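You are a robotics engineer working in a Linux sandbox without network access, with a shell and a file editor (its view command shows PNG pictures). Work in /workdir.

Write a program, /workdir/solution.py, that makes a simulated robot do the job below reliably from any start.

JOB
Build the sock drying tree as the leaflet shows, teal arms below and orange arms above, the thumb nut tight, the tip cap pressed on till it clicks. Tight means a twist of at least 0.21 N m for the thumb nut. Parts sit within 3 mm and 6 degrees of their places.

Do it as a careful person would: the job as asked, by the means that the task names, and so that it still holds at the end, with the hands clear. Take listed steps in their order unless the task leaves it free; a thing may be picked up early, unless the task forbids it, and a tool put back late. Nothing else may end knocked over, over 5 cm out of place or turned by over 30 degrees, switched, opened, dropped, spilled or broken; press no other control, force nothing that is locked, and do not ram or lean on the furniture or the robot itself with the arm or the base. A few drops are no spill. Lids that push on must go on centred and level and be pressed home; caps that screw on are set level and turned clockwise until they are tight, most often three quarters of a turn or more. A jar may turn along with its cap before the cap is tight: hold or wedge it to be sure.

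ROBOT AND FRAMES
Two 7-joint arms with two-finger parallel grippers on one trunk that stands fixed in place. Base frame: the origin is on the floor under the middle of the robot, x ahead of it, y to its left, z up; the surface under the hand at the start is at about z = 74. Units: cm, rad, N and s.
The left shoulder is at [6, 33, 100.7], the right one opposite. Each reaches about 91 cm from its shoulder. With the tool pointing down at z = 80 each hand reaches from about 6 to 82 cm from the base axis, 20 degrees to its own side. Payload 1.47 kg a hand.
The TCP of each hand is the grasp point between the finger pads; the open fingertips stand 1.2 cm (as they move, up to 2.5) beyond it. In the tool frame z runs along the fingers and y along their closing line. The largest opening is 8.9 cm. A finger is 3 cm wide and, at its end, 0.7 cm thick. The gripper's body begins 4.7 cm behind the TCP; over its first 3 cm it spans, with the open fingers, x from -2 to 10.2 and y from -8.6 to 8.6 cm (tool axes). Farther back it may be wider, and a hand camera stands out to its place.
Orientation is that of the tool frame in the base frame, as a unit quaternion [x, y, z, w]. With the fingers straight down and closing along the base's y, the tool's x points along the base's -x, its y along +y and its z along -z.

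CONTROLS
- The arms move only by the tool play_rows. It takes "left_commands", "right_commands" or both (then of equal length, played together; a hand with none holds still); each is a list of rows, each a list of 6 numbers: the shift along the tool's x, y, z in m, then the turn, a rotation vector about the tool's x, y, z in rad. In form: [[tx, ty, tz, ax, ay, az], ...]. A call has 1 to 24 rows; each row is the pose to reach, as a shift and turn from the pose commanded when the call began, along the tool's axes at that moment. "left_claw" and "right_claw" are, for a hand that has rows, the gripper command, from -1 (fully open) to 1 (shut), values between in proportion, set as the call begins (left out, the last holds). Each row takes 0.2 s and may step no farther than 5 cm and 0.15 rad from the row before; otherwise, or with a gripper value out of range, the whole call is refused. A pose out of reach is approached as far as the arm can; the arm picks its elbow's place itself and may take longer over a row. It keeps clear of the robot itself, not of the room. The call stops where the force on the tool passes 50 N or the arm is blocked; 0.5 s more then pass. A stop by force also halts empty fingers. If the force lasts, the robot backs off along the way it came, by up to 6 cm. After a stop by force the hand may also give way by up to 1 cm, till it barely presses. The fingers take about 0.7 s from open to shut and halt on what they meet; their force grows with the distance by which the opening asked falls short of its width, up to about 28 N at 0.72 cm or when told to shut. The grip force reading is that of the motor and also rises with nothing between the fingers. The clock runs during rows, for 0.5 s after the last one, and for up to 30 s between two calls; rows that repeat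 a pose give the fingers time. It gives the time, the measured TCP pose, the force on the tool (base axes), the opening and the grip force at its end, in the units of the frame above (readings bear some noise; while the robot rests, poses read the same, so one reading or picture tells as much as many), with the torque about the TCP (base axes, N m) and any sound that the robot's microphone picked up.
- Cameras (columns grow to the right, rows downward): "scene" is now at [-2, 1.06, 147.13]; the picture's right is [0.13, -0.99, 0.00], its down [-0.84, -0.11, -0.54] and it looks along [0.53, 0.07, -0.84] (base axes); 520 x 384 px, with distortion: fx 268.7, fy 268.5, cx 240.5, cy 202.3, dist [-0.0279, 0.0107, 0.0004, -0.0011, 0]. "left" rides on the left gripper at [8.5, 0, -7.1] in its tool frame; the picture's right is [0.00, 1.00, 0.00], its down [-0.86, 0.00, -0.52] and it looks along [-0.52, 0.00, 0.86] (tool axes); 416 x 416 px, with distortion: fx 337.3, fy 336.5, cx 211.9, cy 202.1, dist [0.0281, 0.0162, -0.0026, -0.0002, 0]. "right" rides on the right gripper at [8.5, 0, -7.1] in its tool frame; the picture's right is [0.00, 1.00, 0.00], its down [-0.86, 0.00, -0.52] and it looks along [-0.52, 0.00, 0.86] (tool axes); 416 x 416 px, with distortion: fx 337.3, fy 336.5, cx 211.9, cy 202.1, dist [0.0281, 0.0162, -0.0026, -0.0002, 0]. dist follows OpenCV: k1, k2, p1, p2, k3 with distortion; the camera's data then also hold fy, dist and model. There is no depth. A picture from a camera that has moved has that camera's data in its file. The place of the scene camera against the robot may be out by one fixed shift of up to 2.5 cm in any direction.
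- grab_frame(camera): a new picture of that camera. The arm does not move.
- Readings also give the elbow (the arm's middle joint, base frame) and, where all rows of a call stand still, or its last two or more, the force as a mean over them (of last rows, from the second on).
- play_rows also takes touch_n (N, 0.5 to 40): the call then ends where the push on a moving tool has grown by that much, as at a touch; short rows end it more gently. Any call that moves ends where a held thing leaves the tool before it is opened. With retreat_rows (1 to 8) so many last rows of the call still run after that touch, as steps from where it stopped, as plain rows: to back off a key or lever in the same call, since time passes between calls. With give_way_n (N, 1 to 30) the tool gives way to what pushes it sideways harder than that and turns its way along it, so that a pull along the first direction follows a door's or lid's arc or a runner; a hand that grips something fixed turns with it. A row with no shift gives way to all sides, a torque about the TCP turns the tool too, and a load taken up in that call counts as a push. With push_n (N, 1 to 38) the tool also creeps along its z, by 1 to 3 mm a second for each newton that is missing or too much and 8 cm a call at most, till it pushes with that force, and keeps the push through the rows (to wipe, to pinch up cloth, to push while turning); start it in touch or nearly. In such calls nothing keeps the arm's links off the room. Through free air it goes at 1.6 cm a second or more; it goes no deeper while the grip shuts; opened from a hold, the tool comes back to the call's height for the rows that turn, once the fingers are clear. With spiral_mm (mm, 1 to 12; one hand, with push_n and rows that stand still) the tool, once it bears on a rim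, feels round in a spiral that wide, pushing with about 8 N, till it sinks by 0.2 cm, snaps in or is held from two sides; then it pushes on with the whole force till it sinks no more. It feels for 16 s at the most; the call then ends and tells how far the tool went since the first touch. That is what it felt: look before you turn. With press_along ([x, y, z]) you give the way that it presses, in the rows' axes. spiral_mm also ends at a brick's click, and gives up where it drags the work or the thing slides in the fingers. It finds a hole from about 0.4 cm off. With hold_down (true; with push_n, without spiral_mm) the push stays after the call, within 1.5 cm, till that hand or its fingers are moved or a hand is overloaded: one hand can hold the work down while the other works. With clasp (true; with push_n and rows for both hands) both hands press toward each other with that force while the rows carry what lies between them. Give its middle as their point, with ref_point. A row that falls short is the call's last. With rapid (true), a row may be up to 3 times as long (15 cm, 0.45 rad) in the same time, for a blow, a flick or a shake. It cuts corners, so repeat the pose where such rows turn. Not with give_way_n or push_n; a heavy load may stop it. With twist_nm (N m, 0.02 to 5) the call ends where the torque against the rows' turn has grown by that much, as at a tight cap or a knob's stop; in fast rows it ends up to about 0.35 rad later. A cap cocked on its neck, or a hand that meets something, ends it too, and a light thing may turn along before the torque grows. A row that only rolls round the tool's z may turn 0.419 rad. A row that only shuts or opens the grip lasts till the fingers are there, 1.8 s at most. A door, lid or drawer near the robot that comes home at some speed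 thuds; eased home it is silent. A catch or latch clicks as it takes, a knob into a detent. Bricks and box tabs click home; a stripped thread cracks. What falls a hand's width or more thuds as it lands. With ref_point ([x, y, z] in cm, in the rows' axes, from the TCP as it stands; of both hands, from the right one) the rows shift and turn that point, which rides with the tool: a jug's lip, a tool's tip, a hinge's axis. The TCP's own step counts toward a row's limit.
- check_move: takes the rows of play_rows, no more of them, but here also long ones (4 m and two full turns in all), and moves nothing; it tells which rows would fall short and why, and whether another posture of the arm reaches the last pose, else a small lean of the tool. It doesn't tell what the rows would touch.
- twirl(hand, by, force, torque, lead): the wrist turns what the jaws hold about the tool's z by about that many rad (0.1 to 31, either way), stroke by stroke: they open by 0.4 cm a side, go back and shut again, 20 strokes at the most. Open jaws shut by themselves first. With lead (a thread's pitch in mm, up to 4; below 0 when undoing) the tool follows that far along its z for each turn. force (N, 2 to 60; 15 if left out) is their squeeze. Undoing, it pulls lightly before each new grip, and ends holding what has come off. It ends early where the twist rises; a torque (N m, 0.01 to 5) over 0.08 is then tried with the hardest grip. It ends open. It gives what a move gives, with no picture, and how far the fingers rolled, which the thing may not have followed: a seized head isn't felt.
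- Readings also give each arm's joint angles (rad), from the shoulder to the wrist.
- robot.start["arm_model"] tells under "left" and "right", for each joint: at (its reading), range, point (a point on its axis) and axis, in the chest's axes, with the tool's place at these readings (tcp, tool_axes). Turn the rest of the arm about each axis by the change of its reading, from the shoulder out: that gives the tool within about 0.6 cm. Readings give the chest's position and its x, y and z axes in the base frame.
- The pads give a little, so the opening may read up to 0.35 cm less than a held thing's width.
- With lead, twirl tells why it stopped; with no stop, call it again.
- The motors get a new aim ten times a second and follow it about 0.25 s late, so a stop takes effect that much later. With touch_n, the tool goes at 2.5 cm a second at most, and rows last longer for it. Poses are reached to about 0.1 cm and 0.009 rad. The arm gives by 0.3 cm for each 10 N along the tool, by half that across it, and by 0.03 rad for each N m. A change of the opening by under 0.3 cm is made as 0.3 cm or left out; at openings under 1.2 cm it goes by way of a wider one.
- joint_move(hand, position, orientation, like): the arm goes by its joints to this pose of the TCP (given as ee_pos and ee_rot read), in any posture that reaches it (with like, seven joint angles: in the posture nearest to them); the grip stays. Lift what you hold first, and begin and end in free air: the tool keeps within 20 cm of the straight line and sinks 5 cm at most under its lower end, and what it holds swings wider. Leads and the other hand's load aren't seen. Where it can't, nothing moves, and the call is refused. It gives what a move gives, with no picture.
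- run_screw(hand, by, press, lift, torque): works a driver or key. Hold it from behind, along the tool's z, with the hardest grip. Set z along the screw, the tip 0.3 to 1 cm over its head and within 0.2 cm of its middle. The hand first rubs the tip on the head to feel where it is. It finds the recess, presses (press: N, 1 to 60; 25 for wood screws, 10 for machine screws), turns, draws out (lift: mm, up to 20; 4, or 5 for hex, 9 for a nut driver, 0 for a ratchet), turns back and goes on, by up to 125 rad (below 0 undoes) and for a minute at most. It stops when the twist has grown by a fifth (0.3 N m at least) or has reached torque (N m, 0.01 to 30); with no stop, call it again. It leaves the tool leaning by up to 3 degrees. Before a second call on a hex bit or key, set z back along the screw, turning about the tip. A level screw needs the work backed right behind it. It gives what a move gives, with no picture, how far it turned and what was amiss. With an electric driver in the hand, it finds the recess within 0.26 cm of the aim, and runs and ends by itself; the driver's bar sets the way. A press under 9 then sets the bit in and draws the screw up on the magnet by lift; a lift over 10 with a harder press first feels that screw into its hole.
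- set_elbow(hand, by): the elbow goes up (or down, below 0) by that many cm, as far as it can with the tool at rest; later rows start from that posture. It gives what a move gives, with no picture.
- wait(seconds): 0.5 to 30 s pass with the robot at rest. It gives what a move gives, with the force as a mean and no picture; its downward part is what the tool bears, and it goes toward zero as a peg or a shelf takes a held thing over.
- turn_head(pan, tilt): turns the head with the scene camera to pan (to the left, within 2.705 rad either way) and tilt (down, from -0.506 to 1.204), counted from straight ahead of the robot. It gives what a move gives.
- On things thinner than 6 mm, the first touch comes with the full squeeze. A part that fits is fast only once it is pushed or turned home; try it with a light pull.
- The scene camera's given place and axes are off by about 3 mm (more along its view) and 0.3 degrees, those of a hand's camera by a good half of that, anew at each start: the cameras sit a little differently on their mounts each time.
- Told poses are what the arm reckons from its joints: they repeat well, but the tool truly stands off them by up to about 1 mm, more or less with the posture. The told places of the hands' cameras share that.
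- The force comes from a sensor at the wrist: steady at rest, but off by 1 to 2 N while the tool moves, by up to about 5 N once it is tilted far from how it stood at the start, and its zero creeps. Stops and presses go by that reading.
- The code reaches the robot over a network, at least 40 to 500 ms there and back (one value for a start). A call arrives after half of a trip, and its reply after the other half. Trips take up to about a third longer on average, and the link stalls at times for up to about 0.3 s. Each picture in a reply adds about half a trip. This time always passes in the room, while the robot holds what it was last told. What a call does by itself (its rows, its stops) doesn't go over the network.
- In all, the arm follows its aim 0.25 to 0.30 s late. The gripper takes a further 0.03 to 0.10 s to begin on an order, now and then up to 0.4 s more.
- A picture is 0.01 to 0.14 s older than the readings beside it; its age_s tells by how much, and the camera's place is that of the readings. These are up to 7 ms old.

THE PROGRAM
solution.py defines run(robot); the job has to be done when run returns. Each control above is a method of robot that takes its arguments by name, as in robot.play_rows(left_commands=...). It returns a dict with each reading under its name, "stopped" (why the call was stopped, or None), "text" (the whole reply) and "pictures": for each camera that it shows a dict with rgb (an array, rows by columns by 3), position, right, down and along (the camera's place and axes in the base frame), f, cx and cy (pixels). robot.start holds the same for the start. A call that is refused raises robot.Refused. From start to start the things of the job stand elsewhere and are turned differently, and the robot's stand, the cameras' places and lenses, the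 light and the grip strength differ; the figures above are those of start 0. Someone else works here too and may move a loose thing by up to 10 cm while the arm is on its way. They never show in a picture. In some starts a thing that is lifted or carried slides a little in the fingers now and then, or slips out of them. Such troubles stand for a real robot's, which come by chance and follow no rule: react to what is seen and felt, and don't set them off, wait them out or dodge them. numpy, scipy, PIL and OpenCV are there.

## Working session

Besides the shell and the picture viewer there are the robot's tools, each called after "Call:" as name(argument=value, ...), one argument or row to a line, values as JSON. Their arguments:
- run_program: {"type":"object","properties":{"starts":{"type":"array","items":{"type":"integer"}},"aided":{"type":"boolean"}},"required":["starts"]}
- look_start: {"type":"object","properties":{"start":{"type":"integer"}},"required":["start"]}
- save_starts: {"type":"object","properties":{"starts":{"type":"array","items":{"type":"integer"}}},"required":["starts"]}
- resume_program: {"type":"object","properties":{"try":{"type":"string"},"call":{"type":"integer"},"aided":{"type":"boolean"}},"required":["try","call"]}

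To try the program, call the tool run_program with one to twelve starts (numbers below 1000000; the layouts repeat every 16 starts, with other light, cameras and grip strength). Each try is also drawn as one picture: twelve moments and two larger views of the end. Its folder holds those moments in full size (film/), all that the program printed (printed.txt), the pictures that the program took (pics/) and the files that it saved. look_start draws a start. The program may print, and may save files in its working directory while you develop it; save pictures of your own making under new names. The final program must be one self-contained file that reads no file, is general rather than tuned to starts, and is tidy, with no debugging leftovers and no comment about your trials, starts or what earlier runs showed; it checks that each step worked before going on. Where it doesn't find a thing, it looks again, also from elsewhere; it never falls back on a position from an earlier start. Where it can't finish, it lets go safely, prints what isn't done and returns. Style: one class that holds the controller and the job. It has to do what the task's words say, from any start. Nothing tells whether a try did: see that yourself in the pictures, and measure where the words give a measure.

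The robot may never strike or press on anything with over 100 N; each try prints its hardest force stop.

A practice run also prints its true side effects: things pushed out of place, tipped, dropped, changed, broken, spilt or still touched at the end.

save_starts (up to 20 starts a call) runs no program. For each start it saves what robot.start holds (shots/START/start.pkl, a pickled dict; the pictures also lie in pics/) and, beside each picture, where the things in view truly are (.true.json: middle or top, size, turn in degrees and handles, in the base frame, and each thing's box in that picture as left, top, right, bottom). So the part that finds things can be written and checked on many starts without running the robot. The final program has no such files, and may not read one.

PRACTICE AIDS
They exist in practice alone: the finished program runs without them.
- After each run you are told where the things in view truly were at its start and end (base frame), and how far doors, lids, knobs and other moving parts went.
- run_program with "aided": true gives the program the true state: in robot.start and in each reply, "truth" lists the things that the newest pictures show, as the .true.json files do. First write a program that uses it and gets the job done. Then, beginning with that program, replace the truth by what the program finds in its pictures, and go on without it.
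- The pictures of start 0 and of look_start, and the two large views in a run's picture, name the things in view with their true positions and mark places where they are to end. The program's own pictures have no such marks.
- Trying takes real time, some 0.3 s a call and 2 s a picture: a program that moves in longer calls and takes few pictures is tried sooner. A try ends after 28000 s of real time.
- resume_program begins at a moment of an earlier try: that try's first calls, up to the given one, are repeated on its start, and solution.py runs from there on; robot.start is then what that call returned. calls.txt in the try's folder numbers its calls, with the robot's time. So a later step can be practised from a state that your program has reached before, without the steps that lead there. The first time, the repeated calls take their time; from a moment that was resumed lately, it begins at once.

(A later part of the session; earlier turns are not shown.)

```bash
cd /workdir && cat src/a_geom.py
```

```text
"""Builds the sock drying tree with two arms.

Lengths are in cm and poses are 4 x 4 matrices in the base frame. The parts are
found by their colours, measured by fitting their edges in the hand cameras'
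pictures, and carried along paths that are checked against a model of the table.
"""
import functools
import itertools
import math
from types import SimpleNamespace as Record

import cv2
import numpy as np
from scipy.spatial.transform import Rotation

X, Y, Z = np.eye(3)
DOWN = np.diag([-1.0, 1.0, -1.0])
SIDE = {"left": 1, "right": -1}
OTHER = {"left": "right", "right": "left"}
TABLE_TOP, BOARD_TOP = 74.0, 75.2
WIDEST = 8.89


# ---------------------------------------------------------------- geometry

def unit(v):
    v = np.asarray(v, float)
    return v / (np.linalg.norm(v, axis=-1, keepdims=True) + 1e-12)


def turn(axis, degrees):
    return cv2.Rodrigues(np.asarray(axis, float) * math.radians(degrees))[0]


def pose(position=(0, 0, 0), rotation=None):
    t = np.eye(4)
    t[:3, 3] = position
    if rotation is not None:
        t[:3, :3] = rotation
    return t


def spin(axis, degrees):
    return pose(rotation=turn(axis, degrees))


def heading_of(t):
    return math.degrees(math.atan2(t[1, 0], t[0, 0]))


def inverse(t):
    return pose(-t[:3, :3].T @ t[:3, 3], t[:3, :3].T)


def apply(t, points):
    return np.asarray(points) @ t[:3, :3].T + t[:3, 3]


def step_pose(step):
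    """The pose that a shift and a rotation vector stand for."""
    return pose(step[:3], cv2.Rodrigues(np.asarray(step[3:], float))[0])


def step_between(a, b):
    """The shift and rotation vector that lead from pose a to pose b, in a's axes."""
    d = inverse(a) @ b
    return np.concatenate([d[:3, 3], Rotation.from_matrix(d[:3, :3]).as_rotvec()])


def as_rows(steps):
    """The steps in metres, with turns that go on smoothly past half a turn."""
    rows = np.array(steps, float) / [100, 100, 100, 1, 1, 1]
    for before, row in zip(rows[:, 3:], rows[1:, 3:]):
        if np.linalg.norm(row - before) > math.pi:
            row -= 2 * math.pi * unit(row)
    return rows.tolist()


def apart(a, b):
    """The distance and the angle in degrees between two poses."""
    step = step_between(a, b)
    return np.linalg.norm(step[:3]), math.degrees(np.linalg.norm(step[3:]))


def sits_at(t, seat):
    distance, angle = apart(seat, t)
    return distance < 0.45 and angle < 12


def straight(a, b, pace):
    """Poses on the straight way from a to b, at most pace apart."""
    step = step_between(a, b)
    count = max(1, math.ceil(max(np.linalg.norm(step[:3]) / pace, np.linalg.norm(step[3:]) / 0.13)))
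    return [a @ step_pose(step * k / count) for k in range(1, count + 1)]


def block(low, high):
    return Record(round=False, frame=pose(np.add(low, high) / 2), half=np.subtract(high, low) / 2)


def drum(radius, bottom, top):
    return Record(round=True, frame=pose(Z * (bottom + top) / 2), half=np.array([radius, radius, (top - bottom) / 2]))


def placed(solids, t):
    return [Record(round=s.round, frame=t @ s.frame, half=s.half) for s in solids]


def rod(a, b, radius):
    """A drum from point a to point b."""
    axis = unit(b - a)
    side = unit(np.cross(axis, X if abs(axis[0]) < 0.9 else Y))
    return placed([drum(radius, 0, np.linalg.norm(b - a))], pose(a, np.array([side, np.cross(axis, side), axis]).T))[0]


def balls_in(low, high, radius):
    """Balls (x, y, z, radius) that fill a box."""
    spans = [np.linspace(a + radius, b - radius, 1 + math.ceil(max(0, b - a - 2 * radius - 1e-6) / min(1.3 * radius, 2)))
             for a, b in zip(low, high)]
    return np.array([[*centre, radius] for centre in itertools.product(*spans)])


def moved(balls, t):
    return np.hstack([apply(t, balls[:, :3]), balls[:, 3:]])


def stack(solids):
    return Record(frames=np.array([s.frame for s in solids]), half=np.array([s.half for s in solids]),
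                  round=np.array([s.round for s in solids]))


def clearance(balls, world):
    """The least gap between the balls and a stack of solids, or 5 if it is more."""
    centres, reach = world.frames[:, :3, 3], np.einsum("mij,mj->mi", np.abs(world.frames[:, :3, :3]), world.half) + 5
    low, high = (balls[:, :3] - balls[:, 3:]).min(0), (balls[:, :3] + balls[:, 3:]).max(0)
    near = ((centres + reach > low) & (centres - reach < high)).all(1)
    q = np.abs((balls[:, :3] - centres[near, None]) @ world.frames[near, :3, :3])
    drums = world.round[near]
    q[drums, :, 0] = np.hypot(q[drums, :, 0], q[drums, :, 1])
    q[drums, :, 1] = 0
    q -= world.half[near, None]
    gaps = np.linalg.norm(np.maximum(q, 0), axis=2) + np.minimum(q.max(2), 0) - balls[:, 3]
    return gaps.min(initial=5.0)


def hidden(points, eye, solids):
    """Tells for each point whether a solid stands between it and the eye."""
    out = np.zeros(len(points), bool)
    for s in solids:
        back = inverse(s.frame)
        p = apply(back, points)
        d = apply(back, eye) - p + 1e-9
        first, second = (-s.half - p) / d, (s.half - p) / d
        near, far = np.minimum(first, second), np.maximum(first, second)
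        if s.round:
            a, b = (d[:, :2] ** 2).sum(1), (p[:, :2] * d[:, :2]).sum(1)
            root = np.sqrt(np.maximum(b * b - a * ((p[:, :2] ** 2).sum(1) - s.half[0] ** 2), 0))
            near[:, :2], far[:, :2] = ((-b - root) / a)[:, None], ((-b + root) / a)[:, None]
        out |= np.maximum(near.max(1), 0) < np.minimum(far.min(1), 1) - 1e-4
    return out


# ------------------------------------------------------------------ shapes
# An edge is a row of: point, tangent, the normals of its two faces, bevel.
# A profile is a row of: radius, height and the normal's two parts, on a turned surface.

def segment(p, q, a, b, bevel=0.0):
    p, q = np.asarray(p, float), np.asarray(q, float)
    count = max(8 if bevel else 4, round(np.linalg.norm(q - p) / 0.3))
    s = (np.arange(count)[:, None] + 0.9) / (count + 0.8)
    return np.hstack([p + s * (q - p), np.tile([*unit(q - p), *a, *b, bevel], (count, 1))])


def ring(radius, z, up, side=1):
    count = max(24, round(radius * 18))
    out = np.array([[math.cos(a), math.sin(a), 0] for a in np.arange(count) * 2 * math.pi / count])
    return np.hstack([out * radius + Z * z, np.cross(Z, out), np.tile(Z * up, (count, 1)), out * side, np.zeros((count, 1))])


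def box_edges(low, high, bevel=0.0, skip=None):
    """The edges of a box, without those of the face skip = (axis, sign)."""
    ends = {-1: np.add(low, bevel), 1: np.subtract(high, bevel)}
    rows = []
    for (i, j, k), sj, sk in itertools.product(((0, 1, 2), (1, 0, 2), (2, 0, 1)), (-1, 1), (-1, 1)):
        if skip not in ((j, sj), (k, sk)):
            p = ends[-1].copy()
            p[j], p[k] = ends[sj][j], ends[sk][k]
            q = p.copy()
            q[i] = ends[1][i]
            rows.append(segment(p, q, np.eye(3)[k] * sk, np.eye(3)[j] * sj, bevel))
    return np.vstack(rows)


def square_rim(centre, width, degrees, up):
    rows = []
    for k in range(4):
        out, along = turn(Z, degrees + 90 * k)[:, :2].T * width / 2
        rows.append(segment(centre + out - along, centre + out + along, Z * up, -unit(out)))
    return np.vstack(rows)


def wall(radius, bottom, top):
    return np.array([[radius, z, 1, 0] for z in np.linspace(bottom, top, 4 + round((top - bottom) * 3))[1:-1]])


def turned_shape(kind, colour, radius, height, edges, profile=None):
    h = height / 2
    r = min(radius, h, 0.7)
    balls = balls_in([-radius, -radius, -h], [radius, radius, h], r)
    balls[:, :2] *= np.minimum(1, (radius - r) / (np.hypot(balls[:, 0], balls[:, 1]) + 1e-9))[:, None]
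    return Record(kind=kind, colour=colour, width=2 * radius, height=height, edges=np.vstack(edges), balls=balls,
                  profile=wall(radius, -h, h) if profile is None else profile, solids=[drum(radius, -h, h)])


def tube_shape(kind, colour, radius, bore, height):
    edges = [ring(r, up * height / 2, up, side) for r, side in ((radius, 1), (bore, -1)) for up in (1, -1)]
    return turned_shape(kind, colour, radius, height, edges)


def hub_shape(colour, socket_turn):
    edges = []
    for up in (1, -1):
        edges += [ring(2.9, up * 0.8, up), square_rim(Z * up * 0.8, 1.27, 0, up)]
        edges += [square_rim(turn(Z, socket_turn + 90 * k) @ [2.0, 0, up * 0.8], 0.85, socket_turn, up) for k in range(4)]
    shape = turned_shape("hub", colour, 2.9, 1.6, edges)
    shape.sockets = [spin(Z, socket_turn + 90 * k) @ pose([2.0, 0, 0.8]) for k in range(4)]
    return shape


def cap_shape():
    dome = [[math.cos(a), 0.4 + 0.65 * math.sin(a), 0.65 * math.cos(a), math.sin(a)] for a in np.radians(np.arange(4, 90, 6))]
    edges = [ring(1.0, -1.05, -1), ring(0.42, -1.05, -1, -1)]
    return turned_shape("cap", "yellow", 1.0, 2.1, edges, np.vstack([wall(1.0, -1.05, 0.4), dome]))


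def arm_shape(colour, length, clips):
    """An arm: the origin is where the peg meets the bar, x runs along the bar and z is up."""
    bar, peg = ([-0.38, -0.5, 0], [length - 0.38, 0.5, 0.81]), ([-0.38, -0.38, -1.4], [0.38, 0.38, 0])
    prongs = [([x - 0.55, -0.3, -2.7], [x + 0.55, 0.3, 0]) for x in clips]
    return Record(kind="arm", colour=colour, width=1.0, length=length, clips=clips, profile=np.zeros((0, 4)),
                  edges=np.vstack([box_edges(*bar, 0.1), box_edges(*peg, skip=(2, 1))]),
                  solids=[block(np.add(bar[0], 0.04), np.subtract(bar[1], 0.04))] + [block(*b) for b in [peg] + prongs],
                  balls=np.vstack([balls_in(*bar, 0.4), balls_in(*peg, 0.38)] + [balls_in(*b, 0.3) for b in prongs]))


def stand_shape():
    """The foot with its pole: the origin is on the board, under the pole."""
    pole = [-0.59, -0.59, 2.95], [0.59, 0.59, SHOULDER]
    rim = [s for a in range(0, 360, 18) for s in placed([block([8.0, -1.33, 0], [8.4, 1.33, 2.2])], spin(Z, a))]
    return Record(kind="stand", profile=wall(0.38, SHOULDER, POLE_TOP - 0.3),
                  edges=np.vstack([ring(8.42, 2.25, 1), ring(8.03, 2.25, 1, -1), box_edges(*pole, skip=(2, -1)), ring(0.29, POLE_TOP, 1)]),
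                  solids=[drum(8.4, 0, TRAY_FLOOR), *rim, drum(1.77, 0, 2.95), block(*pole), drum(0.3, SHOULDER, POLE_TOP - 0.05)])


def leaflet_shape():
    """The leaflet on its easel: the origin is the middle of its lower edge."""
    lean = spin(Y, 30)
    corners, front = apply(lean, [[0, -21, 0], [0, 21, 0], [0, 21, 30], [0, -21, 30]]), -lean[:3, 0]
    sides = [segment(p, q, front, unit(0.05 * unit((p + q) / 2 - corners.mean(0)) - front)) for p, q in zip(corners, np.roll(corners, 1, 0))]
    return Record(edges=np.vstack(sides)[::3], profile=np.zeros((0, 4)), lean=lean,
                  solids=placed([block([0.1, -20.9, 0.1], [0.6, 20.9, 29.9])], lean) + [block([0.2, -21.5, -0.5], [14, 21.5, -0.1])])


def board_solids():
    """The table and the work board with its racks, from the middle of the foot."""
    solids = [block([-80, -120, -10], [80, 120, TABLE_TOP - BOARD_TOP]), block([-16, -39, -5], [14, 39, 0])]
    solids += [block([-14.5, y - 0.3, 0], [3, y + 0.3, 3.25]) for y in (30.85, 20.6, -20.6, -27.85)]
    for side in (1, -1):
        solids += placed([drum(0.7, 0, 1.5)], pose([9.5, side * 17, 0])) + placed([drum(1.9, 0, 0.8)], pose([9.45, side * 24.5, 0]))
    return solids


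TRAY_FLOOR, SHOULDER, POLE_TOP = 1.0, 21.5, 24.35
# How far the hand has to lead a part down before the pole's square shaft guides it.
LEAD_IN = POLE_TOP - SHOULDER + 1.8
# The walls to the right of the table and behind it, from the middle of the foot, with room to spare.
WALLS = [block([-120, -100, -75], [90, -64, 120]), block([54, -100, -75], [90, 120, 120])]
STAND, LEAFLET = stand_shape(), leaflet_shape()
SHAPES = {
    "long spacer": tube_shape("spacer", "white", 1.4, 0.9, 7.5),
    "short spacer": tube_shape("spacer", "white", 1.4, 0.9, 5.0),
    "teal hub": hub_shape("teal", 0),
    "orange hub": hub_shape("orange", 45),
    "teal arm": arm_shape("teal", 12.75, (4.0, 7.3, 10.6)),
    "orange arm": arm_shape("orange", 9.75, (4.0, 7.6)),
    "lock disc": tube_shape("disc", "grey", 2.8, 0.9, 0.6),
    "thumb nut": tube_shape("nut", "black", 1.5, 0.425, 1.4),
    "tip cap": cap_shape(),
}
STEPS = ["long spacer", "teal hub", *["teal arm"] * 4, "lock disc", "short spacer",
         "orange hub", *["orange arm"] * 4, "lock disc", "thumb nut", "tip cap"]
LEVELS = [2.95, 10.45, *[12.1] * 4, 13.0, 13.6, 18.6, *[20.2] * 4, 21.15, 21.7, 23.45]
THREAD_LENGTH, THREAD_PITCH = 0.7, 0.125
TIGHT = 0.21
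NUT_GAP = 4.2
# Degrees by which the nut takes the upper arms along: till it is snug, and from there till it is tight.
EARLY_DRAG, LATE_DRAG = 1.2, 0.5
# Degrees by which a hub can turn on the pole.
HUB_PLAY = 3.2

# Spots to look at, from the middle of the foot: x, y, and the heading and slant of the view.
INNER_SPOTS = [(4, 3, 130, 35), (-8, 5, 40, 30)]
OUTER_SPOTS = [(9, 14, 180, 14), (7, 35, 180, 14), (-3, 33, 135, 14), (-7, 27, 60, 14)]


# ----------------------------------------------------------------- gripper

def fingertip(gap):
    """How far the fingertips stand beyond the TCP at this opening."""
    return math.sqrt(5.5 ** 2 - (gap / 2 - 0.9) ** 2) - 3.0


def knuckle(gap):
    """The bend in the outer link of a finger at this opening, in the tool frame."""
    return [0, 3.5, -9.1] + 0.9 * turn(X, -23) @ [0, gap / 2 - 0.9, fingertip(gap) + 3.0]


def finger_boxes(gap):
    """The lower and upper corners of the boxes that the fingers fill, in the tool frame."""
    tip, pad, (_, y, z) = fingertip(gap), gap / 2, knuckle(gap)
    steps = (1.5, pad + 0.7, tip - 1.2, tip), (1.5, pad + 1.5, tip - 4.5, tip - 1), (1.4, pad + 2.8, tip - 6.5, tip - 4), (0.9, y + 0.7, -9, z + 0.7)
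    return [([-half, a, start], [half, b, end]) for half, out, start, end in steps for a, b in ((pad, out), (-out, -pad))]


# The gripper's body and camera: boxes in the tool frame, each with the radius of its corners.
BODY = [([-2.1, -5, -6.65], [3.1, 5, -4.65], 1.0), ([-2.8, -5.1, -10.6], [3.5, 5.1, -5.7], 1.5), ([-3.9, -5.1, -17], [4.0, 5.1, -9], 2.5),
        ([-5.7, -2, -12.2], [-2, 2, -7.8], 1.0), ([6.9, -1.6, -10.1], [11, 1.6, -6.2], 1.0), ([3, -1.5, -13], [9.5, 1.5, -8.5], 1.5)]
BODY_BALLS = np.vstack([balls_in(*box) for box in BODY])


def hand_solids(gap):
    """The gripper with its camera and the wrist as solids in the tool frame."""
    return [block(*box[:2]) for box in finger_boxes(gap) + BODY] + [drum(6, -33, -17)]


@functools.lru_cache(maxsize=64)
def hand_balls(gap):
    """The gripper with its camera as balls in the tool frame."""
    corners = [[x, y * side, fingertip(gap), 0] for x in (-1.5, 1.5) for y in (gap / 2, gap / 2 + 0.6) for side in (1, -1)]
    fingers = [balls_in(low, high, np.subtract(high, low).min() / 2) for low, high in finger_boxes(gap)]
    link = np.linspace([*knuckle(gap), 0.8], [0, gap / 2 + 1.5, fingertip(gap) - 5, 0.9], 5)
    return np.vstack([corners, *fingers, link, link * [1, -1, 1, 1], BODY_BALLS])


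def strain(posture):
    """A cost that grows as the wrist nears the end of its roll and as the arm stretches."""
    return 0.1 * abs(posture[6]) + 3 * max(0, abs(posture[6]) - 2.4) + 0.5 * max(0, 1.2 - posture[3])


def handy(hand, heading):
    """The heading or its opposite, whichever the hand looks from more easily."""
    return heading if math.cos(math.radians(heading - SIDE[hand] * 60)) > 0 else heading + 180


def staleness(part, hand, tool):
    """A cost that grows with each earlier try at the part by this hand, the more so the more alike it was."""
    differences = [apart(tool, tried) for used, tried in part.misses if used == hand]
    return sum(0.3 + 0.5 * (distance < 0.6) + 0.6 * (angle < 25) for distance, angle in differences)


def grasps(shape):
    """Ways to hold the shape: the tool's pose in the shape's frame, the width and a cost.

    A rough grasp is good enough to move the thing, but not to fit it.
    """
    ways = []

    def add(spot, rotation, width, aside, depth, cost, rough=False):
        tool = pose(spot, rotation) @ pose([-aside, 0, depth - fingertip(width)])
        ways.append(Record(tool=tool, pinch=pose(spot, rotation), width=width, cost=cost, rough=rough))

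    def add_rough(spot, rotation, lean, width, cost):
        """For things that lie flat: the fingers' lowest corners reach just below the spot."""
        sine, cosine = math.sin(math.radians(lean)), math.cos(math.radians(lean))
        for drop in (0.7, 0.38, 0.18):
            for aside in [drop * sine - 1.5 * np.sign(lean)] if lean else [0, 1, -1]:
                add(spot, rotation, width, aside, drop * cosine, cost + abs(lean) / 60 + 0.3 * abs(aside) + 0.3 / drop, rough=True)

    if shape.kind == "arm":
        end = shape.length - 0.38
        for heading, lean in itertools.product((0, 180), range(-75, 76, 15)):
            rotation = turn(Z, heading) @ turn(Y, lean) @ DOWN
            for x, depth in itertools.product(np.arange(-1, end + 1, 0.5), (1.6, 1.0, 0.6)):
                cost = 0.25 * max(x, 6 - x) + abs(lean) / 60 + 0.8 / depth
                add([x, 0, 0.4], rotation, 1.0, 0, depth, cost, rough=not 3 <= x < end - 1 or abs(lean) > 45)
            for x in np.arange(end - 1, 0, -1.5):
                add_rough([x, 0, 0.3], turn(X, 180) @ rotation, lean, 1.0, 0.25 * (end - x))
            for side in (turn(X, 90), turn(X, -90)):
                add_rough([0, 0, -0.3], side @ rotation, lean, 2.2, 2.5)
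                add_rough([end - 0.5, 0, 0.4], side @ rotation, lean, 0.8, 3.0)
                for x in shape.clips:
                    add_rough([x, 0, -0.95], side @ rotation, lean, 3.5, 0.25 * (end - x))
                    add_rough([x, 0, -1.6], side @ turn(Z, 90) @ rotation, lean, 1.1, 4 + 0.25 * (end - x))
        return ways
    if shape.kind == "cap":
        for heading, lean, side in itertools.product(range(0, 360, 15), range(90, 181, 15), (1, -1)):
            add(-Z * (0.5 if lean > 90 else 1.0), turn(Z, heading) @ turn(Y, side * lean) @ DOWN, shape.width, 0, 0.3, 6 + 4 * (lean > 150), rough=True)
    for heading, lean in itertools.product(range(0, 360, 15), range(-75, 76, 15)):
        lying = turn(X, -90) @ turn(Z, heading) @ turn(Y, lean) @ DOWN
        across, _, along = np.abs(lying[:, 1]).round(3)
        if shape.kind == "cap":
            add_rough(-Z * 0.25 * across, lying, lean, across + 1.45 * along + math.hypot(across, 0.65 * along), 4 + 2 * along)
        elif shape.kind == "spacer" and heading % 90 == 0:
            for z in [0] if along > 0.5 else [0, shape.height / 2 - 1, 1 - shape.height / 2]:
                add_rough(Z * z, lying, lean, across * shape.width + along * shape.height, 4 + 2 * along)
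    spots = {"spacer": (shape.height / 2 - 1.0, 0), "cap": (-0.2,)}.get(shape.kind, (0,))
    for (k, z), heading, lean in itertools.product(enumerate(spots), range(0, 360, 15), range(-90, 91, 15)):
        rotation = turn(Z, heading) @ turn(Y, lean) @ DOWN
        for depth, aside in itertools.product((1.2, 0.9, 0.6, 0.4, 0.18), {0, -0.8 * np.sign(lean)}):
            add(Z * z, rotation, shape.width, aside, depth, abs(lean) / 30 + 0.6 / depth + 0.3 * k + 0.3 * abs(aside))
        if 0 < abs(lean) < 90:
            add_rough(Z * z, rotation, lean, shape.width, 3)
    return ways


def holds_on(part):
    """Pairs of a turn under which the part looks the same and a grasp on the part so turned."""
    ways = grasps(part.shape)
    if part.shape.kind == "cap" and part.pose[2, 2] < -0.9:
        return itertools.product([spin(Z, a) for a in range(0, 360, 15)], [grasp for grasp in ways if abs(grasp.tool[0, 1]) > 0.99])
    return itertools.product([spin(X, a) for a in ([0] if part.shape.kind in ("arm", "cap") else [0, 180])], ways)
```

```bash
cd /workdir && cat src/b_vision.py
```

```text
# ------------------------------------------------------------------ vision

def make_view(picture):
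    axes = np.array([picture[key] for key in ("right", "down", "along")], float).T
    told = pose(picture["position"], Rotation.from_matrix(axes).as_matrix())
    return Record(told=told, frame=told, focus=np.array([picture["f"], picture.get("fy", picture["f"])]),
                  centre=np.array([picture["cx"], picture["cy"]]), bend=np.array(picture.get("dist", np.zeros(5)), float),
                  image=cv2.GaussianBlur(np.asarray(picture["rgb"], np.float32), (0, 0), 0.6), fingers=[], load=[], hand=None)


def project(view, points):
    q = apply(inverse(view.frame), points)
    depth = np.maximum(q[..., 2], 0.5)
    x, y = q[..., 0] / depth, q[..., 1] / depth
    k1, k2, p1, p2, k3 = view.bend
    r2 = np.minimum(x * x + y * y, 2.0)
    gain = 1 + r2 * (k1 + r2 * (k2 + r2 * k3))
    bent = [x * gain + 2 * p1 * x * y + p2 * (r2 + 2 * x * x), y * gain + 2 * p2 * x * y + p1 * (r2 + 2 * y * y)]
    return np.stack(bent, -1) * view.focus + view.centre


def inside(view, pixels, border=0):
    return ((pixels > border) & (pixels < np.array(view.image.shape[1::-1]) - 1 - border)).all(-1)


def sample(image, pixels):
    pixels = pixels.astype(np.float32)
    return cv2.remap(image, pixels[..., 0], pixels[..., 1], cv2.INTER_CUBIC, borderMode=cv2.BORDER_REPLICATE)


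def contour(shape, eye):
    """The shape's edges and limbs that the eye sees: points, tangents, outward normals, and which are outline."""
    p, tangent, a, b, bevel = np.split(shape.edges, [3, 6, 9, 12], axis=1)
    sight = unit(eye - p)
    facing_a, facing_b = (a * sight).sum(1), (b * sight).sum(1)
    outline = facing_a * facing_b < 0
    normal = unit(np.cross(tangent, sight))
    normal *= np.where((normal * np.where(outline[:, None], a + b, b)).sum(1) < 0, -1, 1)[:, None]
    p = p + bevel * np.where(outline[:, None], normal, unit(a + b))
    keep = outline | ((facing_a > 0.1) & (facing_b > 0.1) & (bevel[:, 0] == 0))
    keep &= np.abs((tangent * sight).sum(1)) < 0.93
    keep[keep] = ~hidden((p + 0.06 * unit(a + b))[keep], eye, shape.solids)
    pieces = [[column[keep] for column in (p, tangent, normal, outline)]]
    r, z, nr, nz = shape.profile.T
    cosine = (r * nr + (z - eye[2]) * nz) / (nr * max(math.hypot(eye[0], eye[1]), 1e-6))
    ok = np.abs(cosine) < 1
    for sign in (-1, 1):
        angle = math.atan2(eye[1], eye[0]) + sign * np.arccos(cosine[ok])
        out = np.stack([np.cos(angle), np.sin(angle), 0 * angle], 1)
        q, m = out * r[ok, None] + Z * z[ok, None], out * nr[ok, None] + Z * nz[ok, None]
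        pieces.append([q, unit(np.cross(m, eye - q)), m, np.ones(len(q), bool)])
    return [np.concatenate(column) for column in zip(*pieces)]


def expected_edges(view, shape, t, screens):
    """Where the picture should show the edges of the shape at pose t."""
    eye = view.frame[:3, 3]
    p, tangent, out, outline = contour(shape, apply(inverse(t), eye))
    pixels = project(view, apply(t, p))
    along = unit(project(view, apply(t, p + 0.01 * tangent)) - pixels)
    normal = along[:, ::-1] * [1, -1]
    normal *= np.sign(((project(view, apply(t, p + 0.01 * out)) - pixels) * normal).sum(1))[:, None]
    ok = inside(view, pixels, 4)
    ok[ok] = ~hidden(apply(t, p[ok]), eye, [*view.fingers, *view.load, *screens])
    return Record(points=p[ok], pixels=pixels[ok], along=along[ok], normal=normal[ok], outline=outline[ok])


def find_edges(view, shape, t, reach, screens):
    """Adds to the expected edges how far off, in pixels, the picture's edges lie, and how clear they are."""
    e = expected_edges(view, shape, t, screens)
    e.offset = e.weight = np.zeros(0)
    if len(e.points):
        s = np.arange(-reach - 1, reach + 1.1, 0.5)
        line = e.pixels[:, None] + s[None, :, None] * e.normal[:, None]
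        profile = sum(sample(view.image, line + k * e.along[:, None]) for k in (-1, 0, 1)) / 3
        slope = np.linalg.norm(profile[:, 2:] - profile[:, :-2], axis=2)
        peaks = (slope[:, 1:-1] >= slope[:, 2:]) & (slope[:, 1:-1] > slope[:, :-2])
        score = peaks * slope[:, 1:-1] * np.exp(-(s[2:-2] / reach) ** 2)
        k, rows = score.argmax(1) + 1, np.arange(len(score))
        before, top, after = slope[rows, k - 1], slope[rows, k], slope[rows, k + 1]
        e.weight = np.clip((top - 2) / 8, 0, 1) * (score.max(1) > 0)
        e.offset = np.where(e.weight > 0, s[k + 1] + 0.25 * (before - after) / np.minimum(before - 2 * top + after, -1e-9), 0)
    return e


def fit(views, shape, guess, spread, reaches=(6, 4, 3, 2, 1.5), screens=(), mount_spread=(1e-6, 1e-6), about=None):
    """Fits the shape's edges to the views.

    spread tells how far the guess may be off (cm, degrees), along and about its own axes or those of the pose about.
    mount_spread tells the same of the views' camera on its mount, which is then fitted too.
    """
    spread = np.concatenate([spread[:3], np.radians(spread[3:]), [mount_spread[0]] * 3, [math.radians(mount_spread[1])] * 3,
                             [0.025] * 3 * len(views)])
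    about = guess if about is None else about
    x, frames, local = np.zeros(len(spread)), [v.frame for v in views], np.linalg.solve(about, guess)
    for reach in reaches:
        axes = about @ step_pose(x[:6])
        t = axes @ local
        rows, found = [], []
        for k, (view, frame) in enumerate(zip(views, frames)):
            shift = slice(12 + 3 * k, 15 + 3 * k)
            view.frame = pose(x[shift]) @ frame @ step_pose(x[6:12])
            e = find_edges(view, shape, t, reach, screens)
            world = apply(t, e.points)
            slope = np.stack([((project(view, world + 0.01 * axis) - e.pixels) * e.normal).sum(1) / 0.01 for axis in (X, Y, Z)], 1)
            own, seen = slope @ axes[:3, :3], slope @ view.frame[:3, :3]
            row = np.zeros((len(world), len(x)))
            row[:, :12] = np.hstack([own, np.cross(apply(local, e.points), own), -seen,
                                     -np.cross(apply(inverse(view.frame), world), seen)])
            row[:, shift] = -slope
            e.tolerance = np.maximum(0.7, 0.03 * view.focus[0] / np.linalg.norm(world - view.frame[:3, 3], axis=1))
            rows.append(row)
            found.append(e)
            view.frame = frame
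        jacobian = np.vstack(rows)
        offset, weight, tolerance = (np.concatenate([getattr(e, key) for e in found]) for key in ("offset", "weight", "tolerance"))
        change = np.zeros(len(x))
        for scale in (reach / 1.5, reach / 3, reach / 5, reach / 5):
            trust = weight / (1 + ((offset - jacobian @ change) / scale) ** 2) / max(0.6, reach / 3) ** 2
            normal = jacobian.T @ (jacobian * trust[:, None]) + np.diag(spread ** -2)
            change = np.linalg.solve(normal, jacobian.T @ (trust * offset) - x / spread ** 2)
        x += change
    agree = (weight > 0.15) & (np.abs(offset - jacobian @ change) < tolerance)
    return Record(pose=about @ step_pose(x[:6]) @ local, mount=step_pose(x[6:12]), count=len(agree),
                  match=agree.sum() / max(len(agree), 1), error=np.sqrt(np.diag(np.linalg.inv(normal))[:6]))


def best_fit(views, shape, guesses, spread, screens=(), about=None):
    """The best of the fits that start from the few most promising guesses."""
    def promise(t):
        edges = [find_edges(view, shape, t, 5, screens) for view in views]
        return sum((e.weight / (1 + (e.offset / 2.5) ** 2)).sum() for e in edges) / (10 + sum(len(e.weight) for e in edges))

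    starts = [guesses[0], *sorted(guesses[1:], key=promise)[-4:]]
    results = [fit(views, shape, t, spread, (8, 6, 4, 3, 2, 1.5), screens, about=about) for t in starts]
    return max(results, key=lambda result: result.match + 0.04 * (result is results[0]))


def find_foot(view):
    """The rough place of the foot, a grey disc on the wooden board, or None."""
    xs, ys = np.arange(15, 80, 0.5), np.arange(-45, 45, 0.5)
    grid = np.stack([*np.meshgrid(xs, ys, indexing="ij"), np.full((len(xs), len(ys)), BOARD_TOP + 1.5)], -1)
    pixels = project(view, grid)
    colour = np.log(sample(view.image, pixels).clip(0) + 5)
    warmth = (colour[..., 0] - colour[..., 2]) * inside(view, pixels)
    radius = np.hypot(*np.mgrid[-13:13.1:0.5, -13:13.1:0.5])
    disc, around = radius < 8, (radius > 9) & (radius < 12.5)
    score = cv2.filter2D(warmth, -1, around / around.sum() - disc / disc.sum(), borderType=cv2.BORDER_REPLICATE)
    best = np.unravel_index(score.argmax(), score.shape)
    return np.array([*grid[best][:2], BOARD_TOP]) if score[best] > 0.25 else None


# Each tint is a stretch in the plane of log(red / green) and log(blue / green).
TINTS = {"teal": ((-1.4, 0.0), (-0.36, 0.03)), "table": ((-0.33, -0.14), (-0.2, -0.2)), "neutral": ((-0.05, 0.08), (0.05, -0.07)),
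         "wood": ((0.05, -0.3), (0.34, -0.5)), "orange": ((0.52, -0.5), (0.7, -1.2)), "yellow": ((0.18, -0.8), (0.27, -1.4))}
CUBE = np.array(list(itertools.product((-1, 1), repeat=3)))
CAN = np.array([[math.cos(a), math.sin(a), z] for a in np.arange(20) * math.pi / 10 for z in (-1, 1)])


def sort_colours(view, white):
    """Gives the view a mask for each colour."""
    colour = np.log((cv2.GaussianBlur(view.image, (0, 0), 0.6) + 1) / (white + 1)).astype(np.float32)
    tint, light = colour[..., [0, 2]] - colour[..., 1:2], colour.mean(-1)
    distances = []
    for a, b in np.array(list(TINTS.values()), np.float32):
        along = (((tint - a) @ (b - a)) / ((b - a) @ (b - a))).clip(0, 1)
        distances.append(((tint - a - along[..., None] * (b - a)) ** 2).sum(-1))
    nearest = np.argmin(distances, 0)
    view.masks = {name: nearest == k for k, name in enumerate(TINTS)}
    red, blue, glare = tint[..., 0], tint[..., 1], light > -0.6
    view.masks["orange"] |= glare & (red > 0.22) & (red + blue > 0.11)
    view.masks["teal"] |= glare & (red < -0.17) & (blue > 0.2 * red)
    neutral = view.masks["neutral"]
    view.masks.update(white=neutral & (light > -1.1), grey=neutral & (light > -1.5), black=neutral & (light < -0.55))


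def silhouette(view, solids, grow=0.0):
    mask = np.zeros(view.image.shape[:2], np.uint8)
    for s in solids:
        pixels = project(view, apply(s.frame, (CAN if s.round else CUBE) * (s.half + grow)))
        cv2.fillConvexPoly(mask, cv2.convexHull(np.round(pixels * 8).astype(np.int32)), 1, shift=3)
    return mask > 0


def evidence(view, colour, screens):
    """An image that is 1 where the colour shows, -1 where another does, and 0 where known things stand."""
    return np.where(view.masks[colour], 1, -1).astype(np.int8) * ~silhouette(view, [*view.fingers, *view.load, *screens], 0.15)


def votes(views, images, points):
    """The sum of the evidence for each point, and the number of views that see it."""
    total, count = np.zeros((2, *points.shape[:-1]), np.float32)
    for view, image in zip(views, images):
        pixels = project(view, points)
        ok = inside(view, pixels)
        column, row = np.round(pixels[ok]).astype(int).T
        total[ok] += image[row, column]
        count[ok] += image[row, column] != 0
    return total, count


def coverage(views, images, shape, t):
    """How much of the shape's outline is filled with its colour, how much is seen (cm2), and how much colour lies around."""
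    filled = seen = spilt = around = 1e-6
    for view, image in zip(views, images):
        area = (np.linalg.norm(t[:3, 3] - view.frame[:3, 3]) / view.focus[0]) ** 2
        solids = placed(shape.solids, t)
        body, whole = silhouette(view, solids[:2], -0.06), silhouette(view, solids, 0.15)
        rim, clips = image[silhouette(view, solids[:2], 0.6) & ~whole], image[whole & ~body]
        filled += area * ((image[body] > 0).sum() + 0.25 * (clips > 0).sum())
        seen += area * ((image[body] != 0).sum() + 0.1 * (clips != 0).sum())
        spilt, around = spilt + area * (rim > 0).sum(), around + area * (rim != 0).sum()
    return filled / seen, seen, spilt / around


def floor_plan(views, images, low, high, floor):
    """Seen from above between two corners: the places, and how surely the colour stands on the floor at each."""
    xs, ys, zs = np.arange(low[0], high[0], 0.4), np.arange(low[1], high[1], 0.4), floor + np.arange(0.5, 5.6, 0.6)
    grid = np.stack(np.meshgrid(xs, ys, zs, indexing="ij"), -1).astype(np.float32)
    total, count = votes(views, images, grid)
    return grid[:, :, 0, :2], (total / (count + 0.6)).max(2).clip(0)


def footprints(places, plan, length, width, count):
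    """The likeliest middles and headings of a bar in the plan, or of a disc if it has no length."""
    reach = round((max(length, width) / 2 + 1.2) / 0.4)
    u, v = np.mgrid[-reach:reach + 1, -reach:reach + 1] * 0.4
    headings, scores = np.arange(0, 180, 5 if length else 180), []
    for a in np.radians(headings):
        along, across = np.abs(u * math.cos(a) + v * math.sin(a)), np.abs(v * math.cos(a) - u * math.sin(a))
        outside = np.maximum(along - length / 2, across - width / 2) if length else np.hypot(u, v) - width / 2
        body, rim = (0.5 - outside / 0.4).clip(0, 1), (outside > 0.4) & (outside < 1.2)
        scores.append(cv2.filter2D(plan, -1, body / body.sum() - 0.8 * rim / rim.sum(), borderType=cv2.BORDER_CONSTANT))
    best, heading, found = np.max(scores, 0), headings[np.argmax(scores, 0)], []
    while len(found) < count and best.max() > 0.15:
        cell = np.unravel_index(best.argmax(), best.shape)
        found.append((places[cell], heading[cell]))
        best[np.linalg.norm(places - places[cell], axis=2) < 2.0] = 0
    return found


def look_alikes(shape, t):
    """Poses in which the shape has much the same outline as at pose t."""
    if shape.kind == "arm":
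        middle = pose([shape.length / 2 - 0.38, 0, 0.4])
        return [t @ middle @ spin(Z, a) @ spin(X, b) @ inverse(middle) for a in (0, 180) for b in (0, 90, 180, 270)]
    if shape.kind == "hub":
        return [t @ spin(Z, a) for a in range(0, 90, 15)]
    if shape.kind == "cap":
        turns = [(0, 0), (0, 180), *((a, 90) for a in range(0, 360, 30))]
        return [t] + [pose(apply(t, -Z * low), turn(Z, a) @ turn(X, b)) @ pose(Z * low) for a, b in turns for low in (0, 0.17, 0.34)]
    return [t]


def resting_poses(shape, floor, places, plan):
    """For each likely place in the plan, the poses in which the shape may rest there."""
    if shape.kind == "arm":
        ways = look_alikes(shape, pose([0.38 - shape.length / 2, 0, -0.4]))
        for place, heading in footprints(places, plan, shape.length, 1.1, 3):
            yield [pose([*place, z], turn(Z, heading) @ turn(Y, pitch)) @ way
                   for z in floor + np.arange(0.5, 5.6, 0.4) for pitch in range(-42, 43, 7) for way in ways]
        return
    leans = [np.eye(3)] + [turn(turn(Z, a) @ X, lean) for lean in (14, 25, 37) for a in range(0, 360, 45)]
    for place, _ in footprints(places, plan, 0, shape.width, 3):
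        yield [pose([*place, floor + z + shape.height / 2], lean) for z in (0, 0.7, 1.2, 2.0, 2.8)
               for lean in (leans if shape.height < 2 else leans[:1])]
    if shape.height > 1:
        for place, heading in footprints(places, plan, shape.height, shape.width, 2):
            yield [pose([*place, floor + z + shape.width / 2], turn(Z, heading) @ turn(Y, 90)) for z in (0, 1.2, 2.4)]


def likelihood(views, images, shape, t, ground):
    """Near 1 if the shape at pose t matches its colour in the views and rests on the ground."""
    filled, seen, spilt = coverage(views, images, shape, t)
    gap = clearance(moved(shape.balls, t), ground)
    sunk, afloat, overturned = np.clip(-gap - 0.3, 0, 0.8), np.clip(gap - 0.3, 0, 0.5), t[2, 2] < -0.7
    return (filled - spilt) * min(1, seen / 2) - 0.5 * sunk - 0.3 * afloat - 0.08 * overturned


def peg_shows(view, shape, t, screens):
    """Above 0 if the view shows the bar's own tint where an arm at pose t has its peg, below 0 if it shows the background."""
    eye = view.frame[:3, 3]
    facing = unit(apply(inverse(t @ shape.solids[0].frame), eye))[1]
    side, screens = np.sign(facing), [*view.fingers, *view.load, *screens, *placed(shape.solids[:1], t)]

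    def tints(xs, y, zs, more=()):
        points = apply(t, list(itertools.product(xs, [side * y], zs)))
        pixels = project(view, points)
        return unit(sample(view.image, pixels[None])[0] + 3)[inside(view, pixels, 2) & ~hidden(points, eye, [*screens, *more])]

    flank = tints(np.linspace(0, shape.length - 0.8, 40), 0.5, [0.3])
    peg = tints([-0.2, 0, 0.2], 0.2, np.linspace(-0.3, -1.2, 7))
    around = tints(np.linspace(-1.1, 0.8, 9), 0.2, np.linspace(-0.3, -2.3, 9), placed([block([-0.55, -0.55, -1.6], [0.55, 0.55, 0])], t))
    if abs(facing) < 0.25 or min(len(flank), len(around)) < 6:
        return 0.0
    contrast = np.median(flank, 0) - np.median(around, 0)
    strength = contrast @ contrast + 1e-9
    alike = ((peg - np.median(around, 0)) @ contrast / strength).clip(0, 1)
    return (alike - 0.4).sum() / (len(peg) + 3) * strength / (strength + 0.0025)


def hole_shows(view, t):
    """Above 0 if the view shows a dark spot where a cap at pose t has its hole, below 0 if it shows one elsewhere on it."""
    eye, light = apply(inverse(t), view.frame[:3, 3]), view.image[..., 0]
    size = math.ceil(1.2 * view.focus[0] / np.linalg.norm(eye))
    dark = light < 0.72 * cv2.morphologyEx(light, cv2.MORPH_CLOSE, cv2.getStructuringElement(cv2.MORPH_ELLIPSE, (size, size)))
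    dark &= silhouette(view, placed([drum(0.7, -1.05, 0.7)], t))
    hole = silhouette(view, placed([drum(0.5, -1.1, -1.0)], t)) & (eye[2] < -1)
    return ((dark & hole).sum() - (dark & ~hole).sum()) / size ** 2


def best_views(views, images, points, count=5):
    """The few views that show the points best, from different sides."""
    total = [votes([view], [image], points)[1].mean() for view, image in zip(views, images)]
    lines = np.array([view.frame[:3, 3] - points.mean(0) for view in views])
    worth, chosen = np.array(total) / np.linalg.norm(lines, axis=1), []
    while len(chosen) < count and worth.max() > 0:
        chosen.append(worth.argmax())
        worth = worth * np.linalg.norm(unit(lines) - unit(lines[chosen[-1]]), axis=1).clip(0, 0.6)
    return [views[k] for k in chosen], [images[k] for k in chosen]


def search(views, shape, low, high, floor, screens, ground):
    """The best fit of the shape between two corners and just over the floor's height, or None if nothing looks like it.

    The fit is sure if it matches well and, for an arm, shows at which end the peg is.
    """
    all_images = [evidence(view, shape.colour, screens) for view in views]
    core, found = shape.balls[shape.balls[:, 3] > 0.8 * shape.balls[:, 3].max(), :3], []

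    def judge(guess, spread, reaches):
        result = fit(near, shape, guess, spread, reaches, screens)
        result.score = likelihood(near, images, shape, result.pose, ground) + 0.5 * result.match
        result.sure = result.score > 1.1 and result.error[:3].max() < 0.13
        if shape.kind == "cap":
            result.score += 0.5 * np.mean([hole_shows(view, result.pose) for view in near])
        return result

    for guesses in resting_poses(shape, floor, *floor_plan(views, all_images, low, high, floor)):
        total, count = votes(views, all_images, np.array([apply(t, core) for t in guesses]))
        guesses = [guesses[k] for k in np.argsort(-total.sum(1) / (count.sum(1) + len(core)))[:50]]
        near, images = best_views(views, all_images, apply(guesses[0], core))
        if not near:
            continue
        guesses.sort(key=lambda t: -likelihood(near, images, shape, t, ground))
        starts = guesses[:2] + [t for t in guesses[2:] if t[2, 2] > 0.999][:1]
        rough = max((judge(t, [0.5, 0.5, 0.5, 6, 6, 6], (7, 5, 3, 2)) for t in starts), key=lambda r: r.score)
        if rough.score > 0.4:
            found += [judge(t, [0.3, 0.3, 0.3, 6, 6, 10], (4, 3, 2, 1.5)) for t in look_alikes(shape, rough.pose)]
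        if any(result.score > 1.2 for result in found):
            break
    best = max((result for result in found if result.score > 0.8), key=lambda r: r.score, default=None)
    if best is None or shape.kind != "arm":
        return best
    near, images = best_views(views, all_images, apply(best.pose, core))
    found = [judge(t @ pose(X * shift), [0.3, 0.3, 0.3, 6, 6, 10], (4, 3, 2, 1.5))
             for t in (best.pose, best.pose @ pose(X * (shape.length - 0.76), turn(Z, 180))) for shift in (0, -0.4, 0.4, -0.8, 0.8, -1.2, 1.2)]
    for result in found:
        peg = sum(peg_shows(view, shape, result.pose, screens) for view in near)
        result.score, result.sure = result.score + 0.3 * peg, result.sure and peg > 0.15
    return max(found, key=lambda r: r.score)


def settled(shape, t):
    """The pose, made level where its roll is hard to see: on a round part that lies, and on an arm that seems to lean a little or to hold its clips in the air."""
    if shape.kind in ("spacer", "cap") and abs(t[2, 2]) < 0.7:
        roll = math.degrees(math.atan2(t[2, 0], t[2, 1]))
        return t @ spin(Z, 180 * (shape.kind == "spacer" and abs(roll) > 90) - roll)
    roll, bar = math.degrees(math.atan2(t[2, 1], t[2, 2])), shape.solids[0].frame
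    if shape.kind == "arm" and (abs(roll) < 18 or 90 < abs(roll) < 105):
        return t @ bar @ spin(X, 90 * round(roll / 90) - roll) @ inverse(bar)
    return t


def find_leaflet(views, foot, screens):
    """The leaflet's pose, found by where it covers the table behind the board."""
    images = [evidence(view, "table", screens) for view in views]
    heights, widths = np.arange(2, 16, 2), np.linspace(-20, 20, 15)
    within, without = ([[0, y, -rim] for y in widths] + [[0, side * (21 + rim), z] for side in (1, -1) for z in heights] for rim in (-1, 1))
    points = apply(LEAFLET.lean, within + without)
    guesses = [pose([foot[0] + x, foot[1] + y, TABLE_TOP + 0.48], turn(Z, a))
               for x in range(17, 29) for y in range(-18, 19) for a in range(-12, 13, 3)]
    total = votes(views, images, np.array([apply(t, points) for t in guesses]))[0]
    guess = guesses[(total[:, len(within):].sum(1) - total[:, :len(within)].sum(1)).argmax()]
    return fit(views, LEAFLET, guess, [1, 1, 0.05, 0.05, 0.05, 2], (10, 6, 4, 2), screens).pose


def tray_white(views, stand):
    """The colour in which these views show the foot's grey tray."""
    points = apply(stand, [turn(Z, a) @ [5, 0, 1] for a in range(0, 360, 10)])
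    colours = [sample(view.image, pixels[None])[0][inside(view, pixels)] for view in views for pixels in [project(view, points)]]
    return np.median(np.vstack(colours), 0)
```

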